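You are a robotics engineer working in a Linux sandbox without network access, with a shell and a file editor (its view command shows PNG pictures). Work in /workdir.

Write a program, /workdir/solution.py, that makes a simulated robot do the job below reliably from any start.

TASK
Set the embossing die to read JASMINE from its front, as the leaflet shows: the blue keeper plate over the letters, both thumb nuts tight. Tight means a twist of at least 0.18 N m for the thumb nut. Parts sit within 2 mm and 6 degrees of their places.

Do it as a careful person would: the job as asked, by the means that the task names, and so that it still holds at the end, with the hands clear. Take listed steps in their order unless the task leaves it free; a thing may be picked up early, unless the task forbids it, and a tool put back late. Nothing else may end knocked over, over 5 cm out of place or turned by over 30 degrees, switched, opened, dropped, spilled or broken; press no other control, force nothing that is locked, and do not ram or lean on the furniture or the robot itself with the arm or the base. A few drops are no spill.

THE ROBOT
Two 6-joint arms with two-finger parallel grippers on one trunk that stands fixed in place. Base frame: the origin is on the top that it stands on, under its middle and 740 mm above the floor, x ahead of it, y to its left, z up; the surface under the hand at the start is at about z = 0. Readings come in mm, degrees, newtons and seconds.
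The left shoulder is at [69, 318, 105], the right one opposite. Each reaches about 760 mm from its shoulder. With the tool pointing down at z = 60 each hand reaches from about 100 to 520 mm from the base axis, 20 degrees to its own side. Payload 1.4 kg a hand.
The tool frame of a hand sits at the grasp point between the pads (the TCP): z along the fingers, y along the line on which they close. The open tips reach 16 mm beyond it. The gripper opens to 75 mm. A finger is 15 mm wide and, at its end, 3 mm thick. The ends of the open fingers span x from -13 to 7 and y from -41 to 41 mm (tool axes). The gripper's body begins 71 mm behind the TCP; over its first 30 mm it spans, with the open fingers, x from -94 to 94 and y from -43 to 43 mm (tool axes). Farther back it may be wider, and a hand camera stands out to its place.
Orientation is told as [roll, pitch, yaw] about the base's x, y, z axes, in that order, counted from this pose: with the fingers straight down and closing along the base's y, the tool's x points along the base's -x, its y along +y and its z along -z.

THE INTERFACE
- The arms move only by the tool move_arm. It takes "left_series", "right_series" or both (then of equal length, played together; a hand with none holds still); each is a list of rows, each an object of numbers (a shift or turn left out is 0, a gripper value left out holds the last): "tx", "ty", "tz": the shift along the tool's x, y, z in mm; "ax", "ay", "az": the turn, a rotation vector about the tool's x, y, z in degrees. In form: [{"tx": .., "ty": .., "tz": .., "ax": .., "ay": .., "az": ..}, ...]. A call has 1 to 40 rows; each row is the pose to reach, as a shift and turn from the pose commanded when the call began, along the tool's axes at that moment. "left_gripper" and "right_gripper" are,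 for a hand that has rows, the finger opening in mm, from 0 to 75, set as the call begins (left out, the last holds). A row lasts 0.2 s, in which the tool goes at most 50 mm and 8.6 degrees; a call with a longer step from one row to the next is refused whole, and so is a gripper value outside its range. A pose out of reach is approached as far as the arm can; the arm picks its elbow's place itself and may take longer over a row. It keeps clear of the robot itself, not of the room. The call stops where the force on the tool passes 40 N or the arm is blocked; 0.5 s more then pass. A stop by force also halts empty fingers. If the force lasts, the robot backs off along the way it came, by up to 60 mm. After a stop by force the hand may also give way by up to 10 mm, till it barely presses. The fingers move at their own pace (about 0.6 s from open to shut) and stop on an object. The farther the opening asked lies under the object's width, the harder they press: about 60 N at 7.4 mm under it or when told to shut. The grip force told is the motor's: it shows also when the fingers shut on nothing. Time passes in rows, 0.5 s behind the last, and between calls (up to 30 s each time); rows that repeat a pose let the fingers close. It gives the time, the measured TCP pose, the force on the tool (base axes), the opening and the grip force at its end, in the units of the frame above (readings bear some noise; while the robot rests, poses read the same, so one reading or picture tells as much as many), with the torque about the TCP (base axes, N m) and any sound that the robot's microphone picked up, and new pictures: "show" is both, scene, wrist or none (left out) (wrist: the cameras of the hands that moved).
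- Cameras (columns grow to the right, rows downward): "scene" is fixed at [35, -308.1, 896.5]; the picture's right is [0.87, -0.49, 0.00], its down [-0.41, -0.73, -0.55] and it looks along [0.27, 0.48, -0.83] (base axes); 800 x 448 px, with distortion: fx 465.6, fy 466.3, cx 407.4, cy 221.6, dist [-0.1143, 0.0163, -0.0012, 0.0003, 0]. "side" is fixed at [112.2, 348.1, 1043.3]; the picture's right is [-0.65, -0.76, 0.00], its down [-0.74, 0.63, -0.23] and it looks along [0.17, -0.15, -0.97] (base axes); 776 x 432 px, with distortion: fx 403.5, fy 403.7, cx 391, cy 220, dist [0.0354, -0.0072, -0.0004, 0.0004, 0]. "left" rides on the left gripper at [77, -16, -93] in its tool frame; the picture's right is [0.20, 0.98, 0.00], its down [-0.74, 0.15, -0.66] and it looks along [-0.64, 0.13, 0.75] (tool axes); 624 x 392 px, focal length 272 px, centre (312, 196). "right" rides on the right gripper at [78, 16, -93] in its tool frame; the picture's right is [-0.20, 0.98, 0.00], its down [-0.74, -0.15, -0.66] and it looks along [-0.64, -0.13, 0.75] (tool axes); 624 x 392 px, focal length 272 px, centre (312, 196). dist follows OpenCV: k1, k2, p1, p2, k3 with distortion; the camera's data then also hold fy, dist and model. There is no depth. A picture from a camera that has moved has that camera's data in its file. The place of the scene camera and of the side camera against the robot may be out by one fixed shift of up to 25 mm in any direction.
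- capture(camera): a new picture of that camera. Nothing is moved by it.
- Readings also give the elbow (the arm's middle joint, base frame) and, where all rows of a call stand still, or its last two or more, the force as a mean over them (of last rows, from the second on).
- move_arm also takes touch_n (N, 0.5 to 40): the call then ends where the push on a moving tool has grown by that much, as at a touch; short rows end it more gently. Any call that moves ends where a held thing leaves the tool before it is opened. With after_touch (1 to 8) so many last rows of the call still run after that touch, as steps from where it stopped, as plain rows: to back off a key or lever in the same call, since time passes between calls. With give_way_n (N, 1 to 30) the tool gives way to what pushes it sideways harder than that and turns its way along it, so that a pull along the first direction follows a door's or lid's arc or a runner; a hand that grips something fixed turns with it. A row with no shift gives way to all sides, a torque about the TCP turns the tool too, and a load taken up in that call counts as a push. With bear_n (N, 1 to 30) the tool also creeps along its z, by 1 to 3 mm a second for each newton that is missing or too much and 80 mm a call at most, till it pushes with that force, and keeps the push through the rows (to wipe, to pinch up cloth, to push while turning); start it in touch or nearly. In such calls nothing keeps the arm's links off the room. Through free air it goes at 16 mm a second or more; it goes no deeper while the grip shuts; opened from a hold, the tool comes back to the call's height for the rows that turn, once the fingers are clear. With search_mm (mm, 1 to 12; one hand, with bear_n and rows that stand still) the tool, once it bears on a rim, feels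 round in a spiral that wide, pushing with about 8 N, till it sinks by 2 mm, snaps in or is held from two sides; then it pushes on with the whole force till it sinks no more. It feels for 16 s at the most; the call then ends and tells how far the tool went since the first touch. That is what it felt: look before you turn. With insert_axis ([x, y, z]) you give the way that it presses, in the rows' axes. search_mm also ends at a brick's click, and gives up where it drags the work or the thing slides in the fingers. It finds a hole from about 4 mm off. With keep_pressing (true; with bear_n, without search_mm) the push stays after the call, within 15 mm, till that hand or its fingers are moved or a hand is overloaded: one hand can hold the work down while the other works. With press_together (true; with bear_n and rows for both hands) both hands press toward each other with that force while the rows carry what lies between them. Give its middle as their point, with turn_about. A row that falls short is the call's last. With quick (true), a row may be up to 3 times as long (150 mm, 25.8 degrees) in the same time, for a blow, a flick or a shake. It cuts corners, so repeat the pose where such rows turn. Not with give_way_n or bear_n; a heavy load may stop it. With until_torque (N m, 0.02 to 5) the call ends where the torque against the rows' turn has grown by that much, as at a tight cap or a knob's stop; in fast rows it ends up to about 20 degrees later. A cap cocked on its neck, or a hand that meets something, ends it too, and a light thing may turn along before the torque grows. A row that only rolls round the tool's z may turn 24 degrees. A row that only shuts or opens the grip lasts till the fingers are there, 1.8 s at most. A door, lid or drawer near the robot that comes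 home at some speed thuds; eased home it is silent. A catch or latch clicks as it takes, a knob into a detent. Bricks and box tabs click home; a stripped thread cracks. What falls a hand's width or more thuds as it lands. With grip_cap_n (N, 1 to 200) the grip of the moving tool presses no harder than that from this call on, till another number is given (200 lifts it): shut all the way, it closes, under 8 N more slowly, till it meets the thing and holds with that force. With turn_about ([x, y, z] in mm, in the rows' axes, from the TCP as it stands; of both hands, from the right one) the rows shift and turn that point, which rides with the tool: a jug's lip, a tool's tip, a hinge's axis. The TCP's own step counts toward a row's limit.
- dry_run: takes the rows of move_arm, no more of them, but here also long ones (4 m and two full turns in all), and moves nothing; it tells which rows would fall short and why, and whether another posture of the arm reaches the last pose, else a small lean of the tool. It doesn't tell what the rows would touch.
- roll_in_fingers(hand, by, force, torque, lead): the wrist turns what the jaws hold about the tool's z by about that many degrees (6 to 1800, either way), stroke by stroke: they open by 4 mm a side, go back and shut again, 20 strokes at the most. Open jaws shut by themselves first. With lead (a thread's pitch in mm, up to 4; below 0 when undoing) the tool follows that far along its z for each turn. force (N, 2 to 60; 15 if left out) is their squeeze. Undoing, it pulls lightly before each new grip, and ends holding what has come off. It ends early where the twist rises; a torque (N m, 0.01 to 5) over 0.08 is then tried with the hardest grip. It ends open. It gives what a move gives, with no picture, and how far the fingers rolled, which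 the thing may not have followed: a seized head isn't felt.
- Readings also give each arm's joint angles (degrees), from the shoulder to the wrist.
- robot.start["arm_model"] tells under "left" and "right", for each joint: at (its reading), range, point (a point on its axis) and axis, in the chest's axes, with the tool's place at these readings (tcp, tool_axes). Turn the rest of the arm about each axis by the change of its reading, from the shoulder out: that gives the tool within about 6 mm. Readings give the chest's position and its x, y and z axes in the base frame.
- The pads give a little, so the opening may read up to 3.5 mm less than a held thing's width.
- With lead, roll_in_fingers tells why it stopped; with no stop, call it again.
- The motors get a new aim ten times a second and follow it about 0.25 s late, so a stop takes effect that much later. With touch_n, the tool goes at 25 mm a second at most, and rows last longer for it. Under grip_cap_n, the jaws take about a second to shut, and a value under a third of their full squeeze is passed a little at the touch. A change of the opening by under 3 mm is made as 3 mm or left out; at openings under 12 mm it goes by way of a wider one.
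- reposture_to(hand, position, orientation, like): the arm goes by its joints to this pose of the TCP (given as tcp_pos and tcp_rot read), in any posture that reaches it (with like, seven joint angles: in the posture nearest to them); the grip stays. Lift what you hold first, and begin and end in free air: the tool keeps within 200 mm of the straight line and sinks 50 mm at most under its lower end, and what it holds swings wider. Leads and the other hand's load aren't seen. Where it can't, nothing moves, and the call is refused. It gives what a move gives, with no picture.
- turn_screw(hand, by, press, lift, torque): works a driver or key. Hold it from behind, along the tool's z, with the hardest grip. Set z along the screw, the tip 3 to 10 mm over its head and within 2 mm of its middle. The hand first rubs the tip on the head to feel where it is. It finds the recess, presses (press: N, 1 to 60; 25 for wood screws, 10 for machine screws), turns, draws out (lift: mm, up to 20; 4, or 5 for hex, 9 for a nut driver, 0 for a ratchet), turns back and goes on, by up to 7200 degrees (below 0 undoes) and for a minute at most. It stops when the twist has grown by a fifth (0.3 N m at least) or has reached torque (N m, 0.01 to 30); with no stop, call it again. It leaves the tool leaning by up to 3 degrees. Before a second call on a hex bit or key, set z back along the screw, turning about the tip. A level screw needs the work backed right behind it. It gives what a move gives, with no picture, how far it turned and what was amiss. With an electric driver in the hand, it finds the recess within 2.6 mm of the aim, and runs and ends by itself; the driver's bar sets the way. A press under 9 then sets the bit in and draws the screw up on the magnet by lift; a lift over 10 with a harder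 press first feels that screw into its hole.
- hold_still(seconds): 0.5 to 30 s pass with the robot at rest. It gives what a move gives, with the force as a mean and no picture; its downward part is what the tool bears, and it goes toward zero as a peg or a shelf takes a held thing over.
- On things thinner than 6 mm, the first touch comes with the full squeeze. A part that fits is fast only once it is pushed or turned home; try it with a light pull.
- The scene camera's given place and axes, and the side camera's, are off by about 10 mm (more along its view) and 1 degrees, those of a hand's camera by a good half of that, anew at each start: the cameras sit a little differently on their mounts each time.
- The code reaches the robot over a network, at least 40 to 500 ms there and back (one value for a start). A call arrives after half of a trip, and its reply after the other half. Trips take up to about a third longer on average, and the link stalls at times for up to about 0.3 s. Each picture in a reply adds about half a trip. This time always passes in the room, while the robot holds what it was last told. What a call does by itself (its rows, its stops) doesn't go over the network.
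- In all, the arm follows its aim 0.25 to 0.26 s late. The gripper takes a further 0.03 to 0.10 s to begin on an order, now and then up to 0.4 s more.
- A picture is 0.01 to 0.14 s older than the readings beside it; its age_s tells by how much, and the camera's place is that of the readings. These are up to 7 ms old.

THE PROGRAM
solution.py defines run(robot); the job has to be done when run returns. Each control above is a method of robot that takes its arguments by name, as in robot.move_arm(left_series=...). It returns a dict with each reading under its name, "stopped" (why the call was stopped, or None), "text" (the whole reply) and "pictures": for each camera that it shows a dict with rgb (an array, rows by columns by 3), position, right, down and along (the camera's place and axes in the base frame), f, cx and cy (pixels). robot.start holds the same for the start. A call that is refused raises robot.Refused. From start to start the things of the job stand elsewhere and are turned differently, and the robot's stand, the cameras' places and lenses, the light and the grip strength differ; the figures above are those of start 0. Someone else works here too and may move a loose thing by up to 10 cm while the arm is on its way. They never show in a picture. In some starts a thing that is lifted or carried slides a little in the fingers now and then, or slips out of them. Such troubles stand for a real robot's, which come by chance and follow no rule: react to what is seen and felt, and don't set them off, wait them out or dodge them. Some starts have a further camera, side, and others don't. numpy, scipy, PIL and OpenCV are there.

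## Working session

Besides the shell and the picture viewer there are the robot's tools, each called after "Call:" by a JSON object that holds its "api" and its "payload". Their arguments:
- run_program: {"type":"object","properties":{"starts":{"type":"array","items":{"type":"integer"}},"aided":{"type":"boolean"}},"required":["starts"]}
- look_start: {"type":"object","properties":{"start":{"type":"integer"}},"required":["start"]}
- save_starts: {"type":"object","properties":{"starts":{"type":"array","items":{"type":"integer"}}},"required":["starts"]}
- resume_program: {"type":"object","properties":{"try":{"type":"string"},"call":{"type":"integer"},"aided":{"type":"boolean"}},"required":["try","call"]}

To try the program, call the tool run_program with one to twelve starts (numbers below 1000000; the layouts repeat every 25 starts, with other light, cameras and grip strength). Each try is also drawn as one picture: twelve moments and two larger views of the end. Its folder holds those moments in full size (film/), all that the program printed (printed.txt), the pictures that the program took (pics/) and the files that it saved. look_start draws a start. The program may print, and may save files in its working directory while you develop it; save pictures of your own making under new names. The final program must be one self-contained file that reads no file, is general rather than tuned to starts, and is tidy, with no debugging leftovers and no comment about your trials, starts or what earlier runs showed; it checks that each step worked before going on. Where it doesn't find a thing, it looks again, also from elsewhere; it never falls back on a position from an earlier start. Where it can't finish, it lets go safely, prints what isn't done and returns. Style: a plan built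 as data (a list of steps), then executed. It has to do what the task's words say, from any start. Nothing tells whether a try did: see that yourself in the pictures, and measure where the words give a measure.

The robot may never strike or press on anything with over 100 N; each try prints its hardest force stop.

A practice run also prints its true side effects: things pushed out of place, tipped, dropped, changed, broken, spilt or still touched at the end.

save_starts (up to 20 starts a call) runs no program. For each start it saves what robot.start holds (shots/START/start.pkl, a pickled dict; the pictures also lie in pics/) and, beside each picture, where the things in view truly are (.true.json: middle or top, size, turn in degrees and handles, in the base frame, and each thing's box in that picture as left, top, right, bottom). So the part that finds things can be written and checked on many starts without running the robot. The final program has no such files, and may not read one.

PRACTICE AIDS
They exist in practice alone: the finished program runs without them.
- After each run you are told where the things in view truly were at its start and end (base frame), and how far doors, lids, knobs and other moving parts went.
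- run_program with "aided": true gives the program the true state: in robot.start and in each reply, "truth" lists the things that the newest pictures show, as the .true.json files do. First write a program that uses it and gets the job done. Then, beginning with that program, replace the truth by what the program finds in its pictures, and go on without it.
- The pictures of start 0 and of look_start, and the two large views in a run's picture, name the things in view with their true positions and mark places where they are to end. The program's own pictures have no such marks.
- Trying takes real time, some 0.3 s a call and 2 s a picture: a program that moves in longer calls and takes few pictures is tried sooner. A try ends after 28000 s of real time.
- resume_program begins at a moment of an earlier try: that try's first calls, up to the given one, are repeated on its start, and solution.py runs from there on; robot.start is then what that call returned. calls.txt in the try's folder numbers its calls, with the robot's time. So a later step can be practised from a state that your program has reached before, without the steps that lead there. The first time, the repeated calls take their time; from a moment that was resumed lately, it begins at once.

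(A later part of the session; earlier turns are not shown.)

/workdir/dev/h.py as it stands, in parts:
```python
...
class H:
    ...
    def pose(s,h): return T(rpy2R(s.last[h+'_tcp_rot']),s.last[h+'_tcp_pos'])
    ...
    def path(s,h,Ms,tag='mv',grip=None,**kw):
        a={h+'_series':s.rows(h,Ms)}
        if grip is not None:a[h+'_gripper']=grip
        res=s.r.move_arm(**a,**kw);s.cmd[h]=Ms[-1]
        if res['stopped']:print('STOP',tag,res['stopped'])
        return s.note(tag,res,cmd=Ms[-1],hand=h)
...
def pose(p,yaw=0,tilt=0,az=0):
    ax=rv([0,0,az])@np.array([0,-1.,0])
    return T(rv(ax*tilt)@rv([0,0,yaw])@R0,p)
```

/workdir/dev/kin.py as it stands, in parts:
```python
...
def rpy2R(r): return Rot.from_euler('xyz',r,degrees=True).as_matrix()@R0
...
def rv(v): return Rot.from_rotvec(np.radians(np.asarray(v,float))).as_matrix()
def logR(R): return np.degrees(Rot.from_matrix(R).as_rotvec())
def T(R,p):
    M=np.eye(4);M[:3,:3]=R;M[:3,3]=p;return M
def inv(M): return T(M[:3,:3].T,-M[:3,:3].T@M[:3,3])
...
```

View /workdir/dev/c1.png

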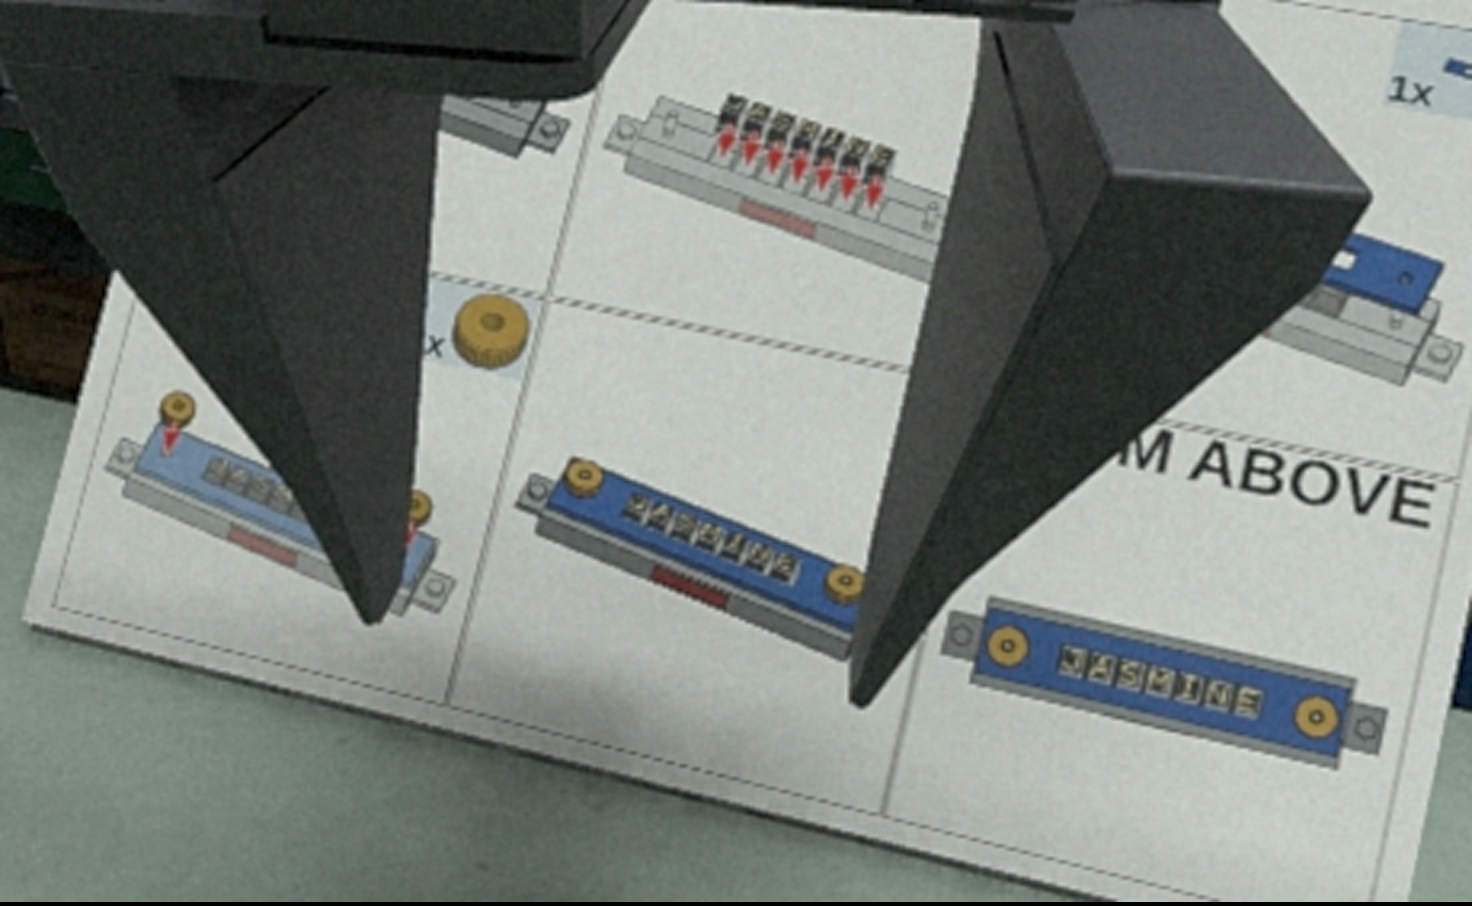

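View /workdir/dev/c2.png

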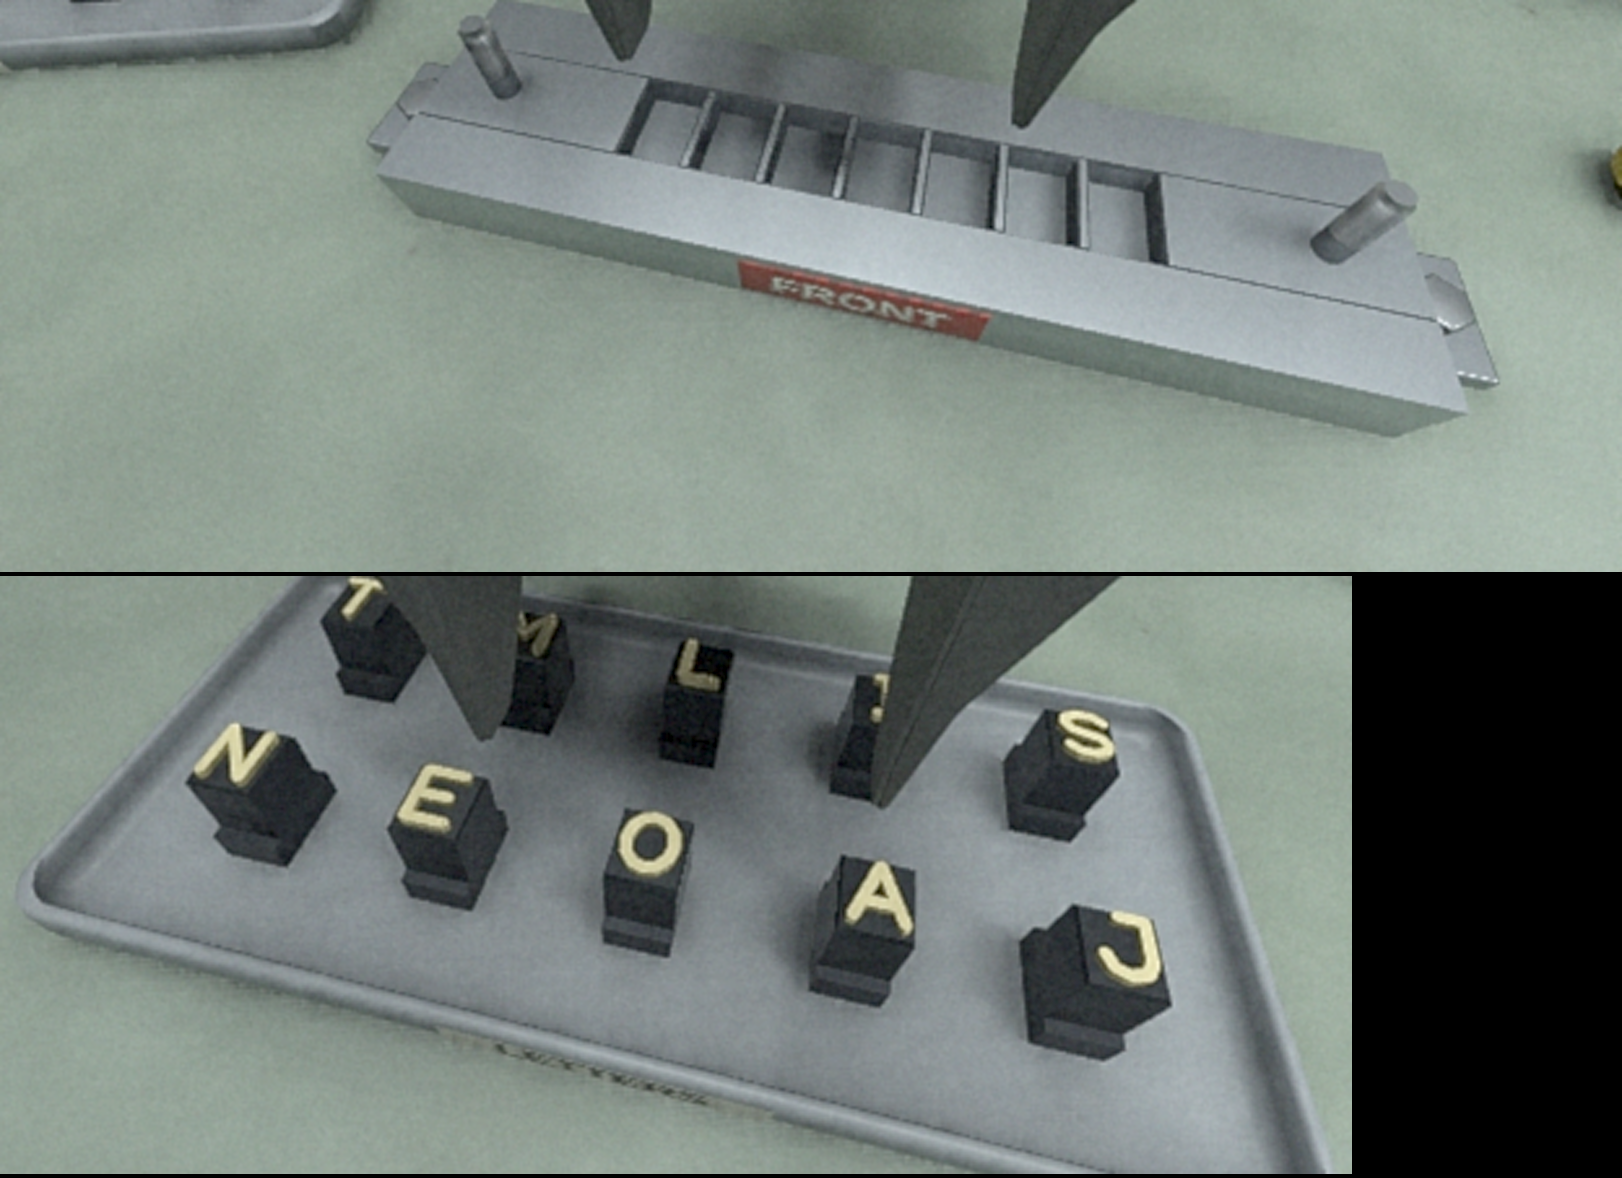

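View /workdir/dev/m.png

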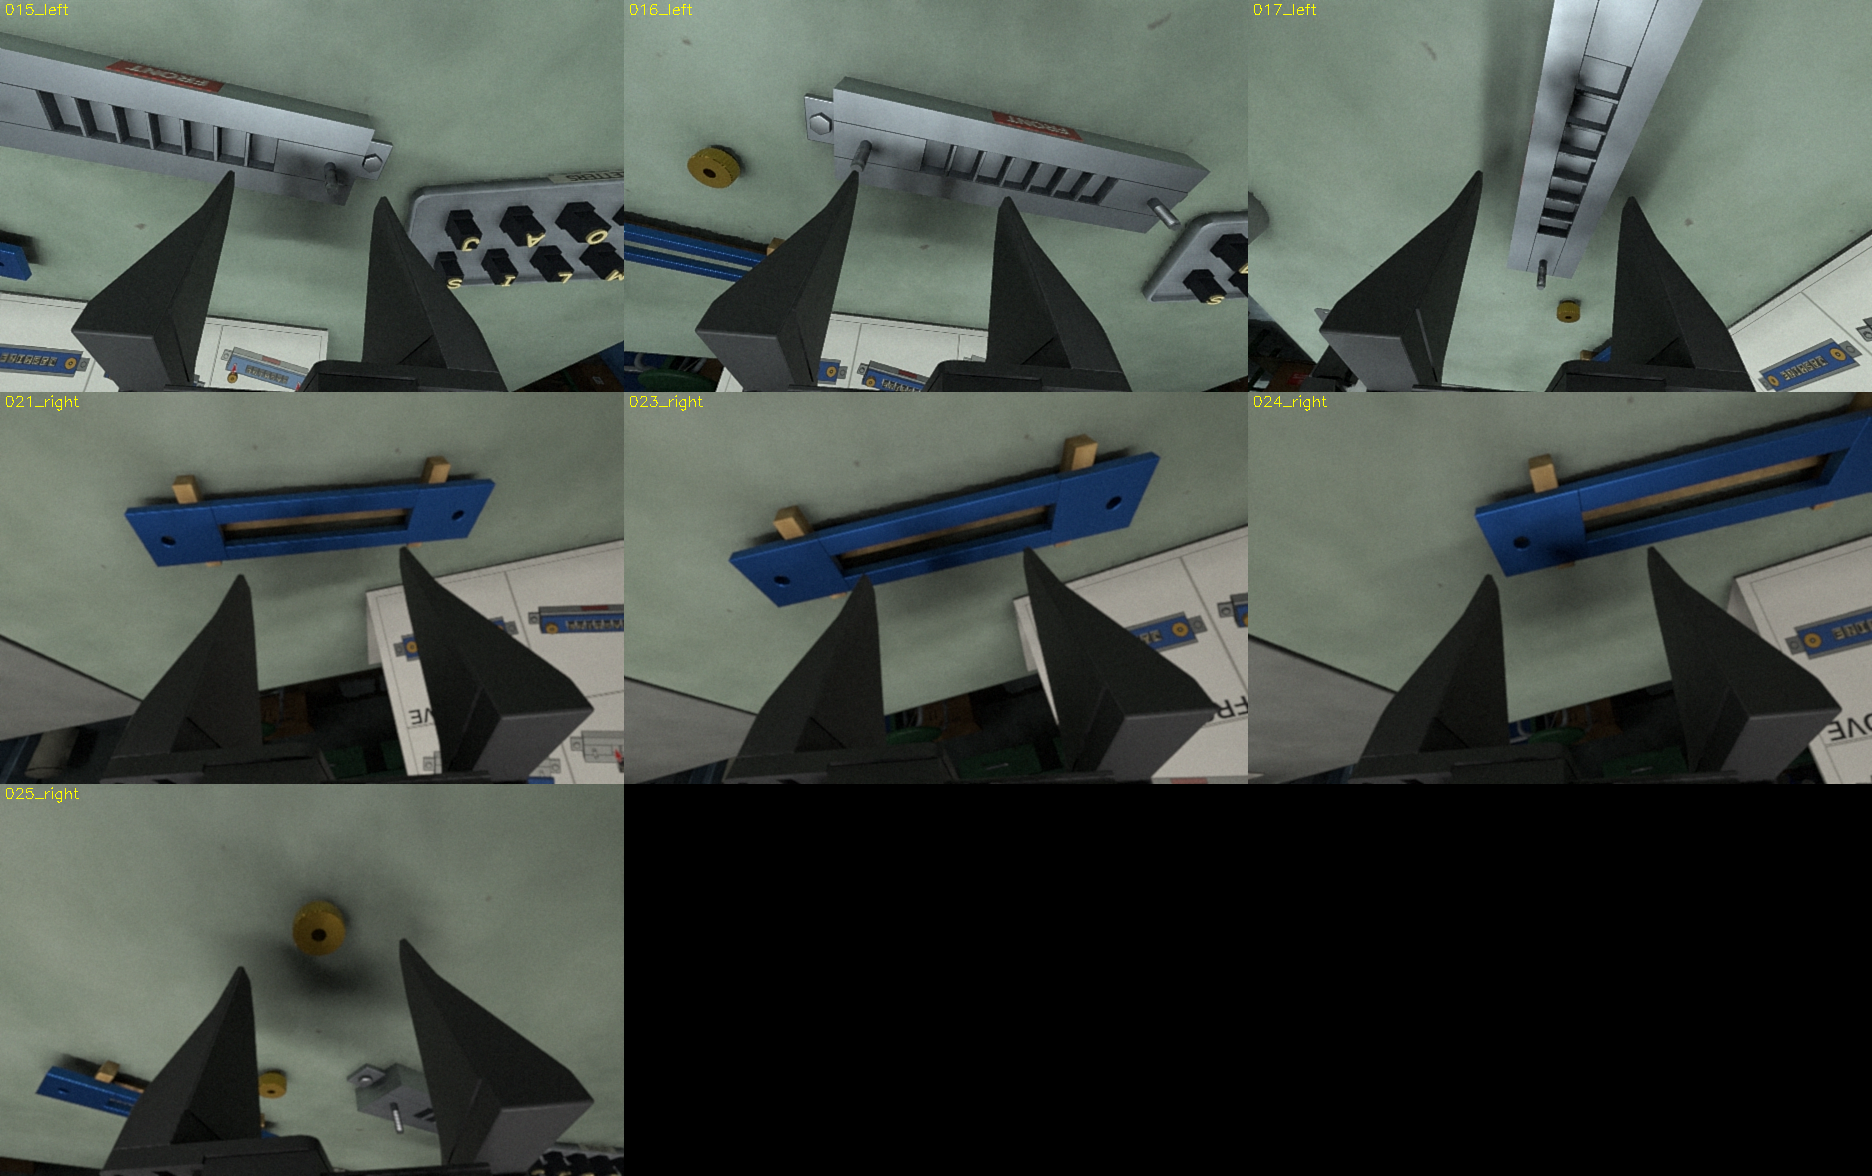

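```bash
cd /workdir; cat > dev/d0.py <<'E'
import sys;sys.path.insert(0,'dev')
from h import *
from scipy.optimize import least_squares
log=pickle.load(open('runs/004_start0/log.pkl','rb'))
e=[l for l in log if l['tag']=='die2'][0];c=e['res']['pictures']['left']
print(e['res']['truth'][:2] if isinstance(e['res']['truth'],list) else e['res']['truth'])
C=T(np.array([c['right'],c['down'],c['along']]).T,c['position'])
uv=np.array([(378,177),(1467,412),(1383,153),(415,214),(1397,437),(617,153),(648,78),(1161,173),(1169,265),(508,86),(474,27),(1332,245),(1397,196),(738,261),(990,314),(650,98),(1150,195)])
uv=np.array([624,220])-uv/2.6
def pts(p):
    W,Hh,a,b,s,sh,lab,dp=p;L=124
    return np.array([(-L,-W,0),(L,-W,0),(L,W,0),(-L,-W,-Hh),(L,-W,-Hh),(-a,-b,0),(-a,b,0),(a,b,0),(a,-b,0),(-s,0,0),(-s,0,sh),(s,0,0),(s,0,sh),(-lab,-W,0),(lab,-W,0),(-a,b,-dp),(a,b,-dp)])
def res(x):
    M=inv(C)@T(rv([0,0,-90])@rv(x[3:6]),x[:3]);X=pts(x[6:])@M[:3,:3].T+M[:3,3]
    return (X[:,:2]/X[:,2:]*271.9+[312,196]-uv).ravel()
r=least_squares(res,[300,140,20,0,0,0,30,20,70,12,100,20,30,8]);print(r.x);print(r.fun)
for h in ('left','right'):
  for l in log:
    if h in l['res'].get('pictures',{}):
        c=l['res']['pictures'][h];C=T(np.array([c['right'],c['down'],c['along']]).T,c['position'])
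        M=inv(T(rpy2R(l['res'][h+'_tcp_rot']),l['res'][h+'_tcp_pos']))@C
        if l['tag'] in('die1','die2','plate1','plate2'):print(h,M[:3,3],np.round(M[:3,:3].T.ravel(),4).tolist())
E
python3 dev/d0.py
```

```text
[{'name': 'letter j block', 'centre': [351.0, 364.0, 19.0], 'size': [16.0, 24.0, 30.0], 'yaw': -72.0, 'tilt': 0, 'foot_top_z': [4.0, 34.0]}, {'name': 'letter a block', 'centre': [336.0, 410.0, 19.0], 'size': [16.0, 24.0, 30.0], 'yaw': -72.0, 'tilt': 0, 'foot_top_z': [4.0, 34.0]}]
[322.95 127.71  26.25   2.62   0.62  -1.12  32.06  21.53  68.48  11.98 104.79  25.41  28.96   9.26]
[ 0.42  0.24  0.24 -1.22  0.48  1.43  0.09 -0.45 -0.25 -0.12  1.04  0.68  0.   -0.37 -0.43 -0.57 -0.49  0.43 -0.02 -1.43  0.33 -0.72  1.26 -1.47 -0.81 -0.49 -0.53  1.99
 -0.34  1.17 -1.51 -0.13  0.57  1.1 ]
left [ 77.   -16.82 -92.59] [0.2031, 0.9791, -0.0012, -0.7389, 0.1524, -0.6563, -0.6424, 0.1342, 0.7545]
left [ 77.14 -16.72 -92.32] [0.2037, 0.979, -0.0002, -0.7384, 0.1535, -0.6566, -0.6428, 0.134, 0.7542]
right [ 77.7   15.16 -93.07] [-0.2034, 0.9791, -0.0001, -0.7387, -0.1535, -0.6564, -0.6427, -0.1334, 0.7545]
right [ 77.58  14.88 -92.9 ] [-0.2039, 0.979, 0.0, -0.739, -0.154, -0.656, -0.6422, -0.1339, 0.7548]
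```

```bash
cd /workdir; cat > dev/d1.py <<'E'
import sys;sys.path.insert(0,'dev')
from h import *
import cv2
for h in ('left','right'):
  ims=[]
  for s in range(12):
    st=pickle.load(open(f'shots/{s}/start.pkl','rb'))
    c=st['pictures'][h];C=T(np.array([c['right'],c['down'],c['along']]).T,c['position'])
    M=inv(T(rpy2R(st[h+'_tcp_rot']),st[h+'_tcp_pos']))@C
    if s==0:M0=M
    if s<6:print(h,s,M[:3,3],logR(M0[:3,:3].T@M[:3,:3]))
    im=cv2.resize(c['rgb'][130:250,190:430,::-1],None,fx=1.3,fy=1.3);im=(255*(im/255.)**.6).astype(np.uint8)
    im[::26]=im[::26]//2+np.uint8([0,0,100]);im[:,::26]=im[:,::26]//2+np.uint8([0,0,100]);ims.append(im)
  cv2.imwrite(f'dev/f_{h}.png',np.vstack([np.hstack(ims[i:i+6]) for i in (0,6)]))
cv2.imwrite('dev/m.png',np.vstack([cv2.imread(f'dev/f_{h}.png') for h in ('left','right')]))
E
python3 dev/d1.py
```

```text
left 0 [ 77.49 -16.66 -92.51] [-0.  0.  0.]
left 1 [ 78.05 -15.56 -92.63] [-0.12 -0.02 -0.06]
left 2 [ 77.23 -16.32 -92.58] [-0.05 -0.08 -0.05]
left 3 [ 77.2  -15.89 -92.84] [ 0.02 -0.1  -0.03]
left 4 [ 77.65 -15.65 -92.77] [ 0.07 -0.09  0.02]
left 5 [ 77.32 -16.68 -92.48] [ 0.09 -0.08 -0.03]
right 0 [ 77.55  14.92 -92.76] [-0. -0. -0.]
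right 1 [ 77.92  16.55 -92.74] [-0.04  0.1  -0.1 ]
right 2 [ 77.2   15.59 -93.08] [-0.   -0.03 -0.04]
right 3 [ 76.73  15.78 -93.12] [-0.   -0.03 -0.12]
right 4 [ 77.8   17.05 -92.92] [ 0.03 -0.11 -0.04]
right 5 [ 78.05  15.32 -92.65] [ 0.13 -0.1  -0.15]
```

View /workdir/dev/m.png

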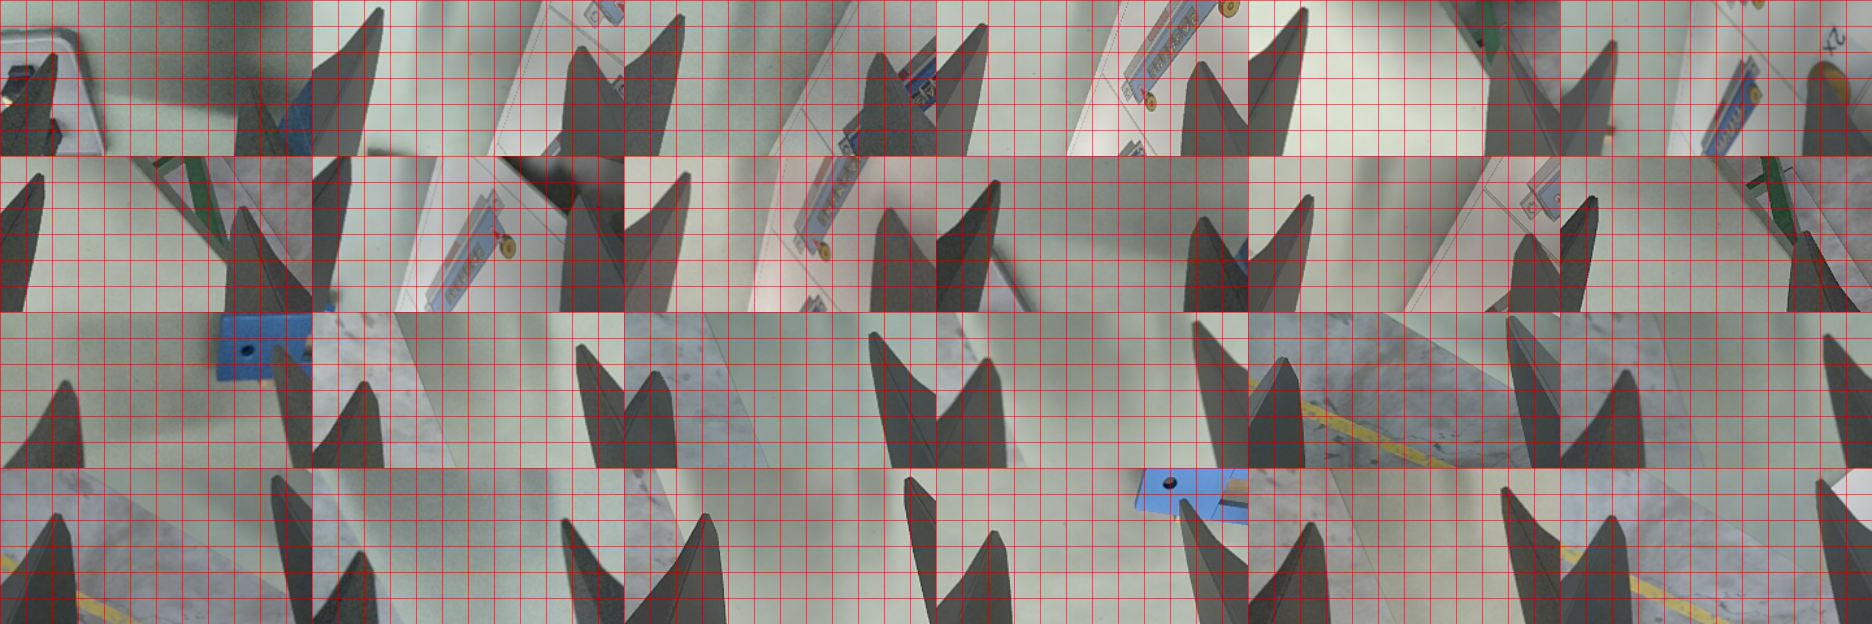

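```bash
cd /workdir; cat > dev/v0.py <<'E'
import sys;sys.path.insert(0,'/workdir/dev')
from h import *
import cv2,json,glob
class View:
    def __init__(s,c,pose=None):
        s.rgb=c['rgb'];s.f=np.array([c['f'],c.get('fy',c['f'])]);s.c=np.array([c['cx'],c['cy']])-.5
        s.dist=np.array(c.get('dist',np.zeros(5)),float)
        s.pose=T(np.array([c['right'],c['down'],c['along']]).T,c['position']) if pose is None else pose
    def project(s,P):
        X=(P-s.pose[:3,3])@s.pose[:3,:3];z=np.maximum(X[...,2],1e-3);x=X[...,0]/z;y=X[...,1]/z
        k1,k2,p1,p2,k3=s.dist;r=np.minimum(x*x+y*y,2.);g=1+r*(k1+r*(k2+r*k3))
        return np.stack([x*g+2*p1*x*y+p2*(r+2*x*x),y*g+p1*(r+2*y*y)+2*p2*x*y],-1)*s.f+s.c
    def ortho(s,im,x0,x1,y0,y1,z,step):
        X,Y=np.meshgrid(np.arange(x0,x1,step),np.arange(y0,y1,step),indexing='ij')
        uv=s.project(np.stack([X,Y,0*X+z],-1)).astype(np.float32)
        return cv2.remap(im,uv,None,cv2.INTER_LINEAR)
def truth(s):
    d={}
    for f in glob.glob(f'/workdir/shots/{s}/pics/*.true.json'):
        for t in json.load(open(f))['things']: d[(t['name'],tuple(t['centre']))]=t
    return list(d.values())
if __name__=='__main__':
    ims=[]
    for s in (0,1,4,9,12,16):
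        st=pickle.load(open(f'shots/{s}/start.pkl','rb'))
        row=[]
        for cam in('scene','side'):
            v=View(st['pictures'][cam]);L=np.log(cv2.GaussianBlur(v.rgb.astype(np.float32),(0,0),.8)+8)
            a=L[...,0]-L[...,1];b=L[...,2]-L[...,1]
            g=-(a+b)/2
            reg=v.ortho(np.dstack([a,b,L[...,1]]),100,600,-150,400,0,4).reshape(-1,3);reg=reg[reg[:,2]>np.log(60)]
            gg=-(reg[:,0]+reg[:,1]);t=np.median(reg[gg>np.percentile(gg,55)],0);print(s,cam,t[:2],np.exp(t[2]))
            im=np.dstack([128+(b-t[1])*400,128-((a-t[0])+(b-t[1]))*400,128+(a-t[0])*400]).clip(0,255).astype(np.uint8)
            row+=[v.ortho(v.rgb[...,::-1].copy(),-200,950,-400,800,20,2.6)[::-1,::-1],v.ortho(im,-200,950,-400,800,20,2.6)[::-1,::-1]]
        ims.append(np.hstack(row))
    cv2.imwrite('dev/m.png',np.vstack(ims[:3]));cv2.imwrite('dev/m2.png',np.vstack(ims[3:]))
E
python3 dev/v0.py
```

```text
0 scene [-0.04 -0.15] 155.27808
0 side [-0.11 -0.13] 139.25674
1 scene [-0.1  -0.14] 164.47174
1 side [-0.07 -0.12] 158.70393
4 scene [-0.05 -0.09] 212.37036
4 side [-0.05 -0.09] 180.37032
9 scene [-0.09 -0.1 ] 133.96509
9 side [-0.07 -0.09] 136.30092
12 scene [-0.06 -0.13] 140.53471
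12 side [-0.11 -0.09] 125.17478
16 scene [-0.07 -0.12] 132.37366
16 side [-0.1  -0.09] 136.12703
```

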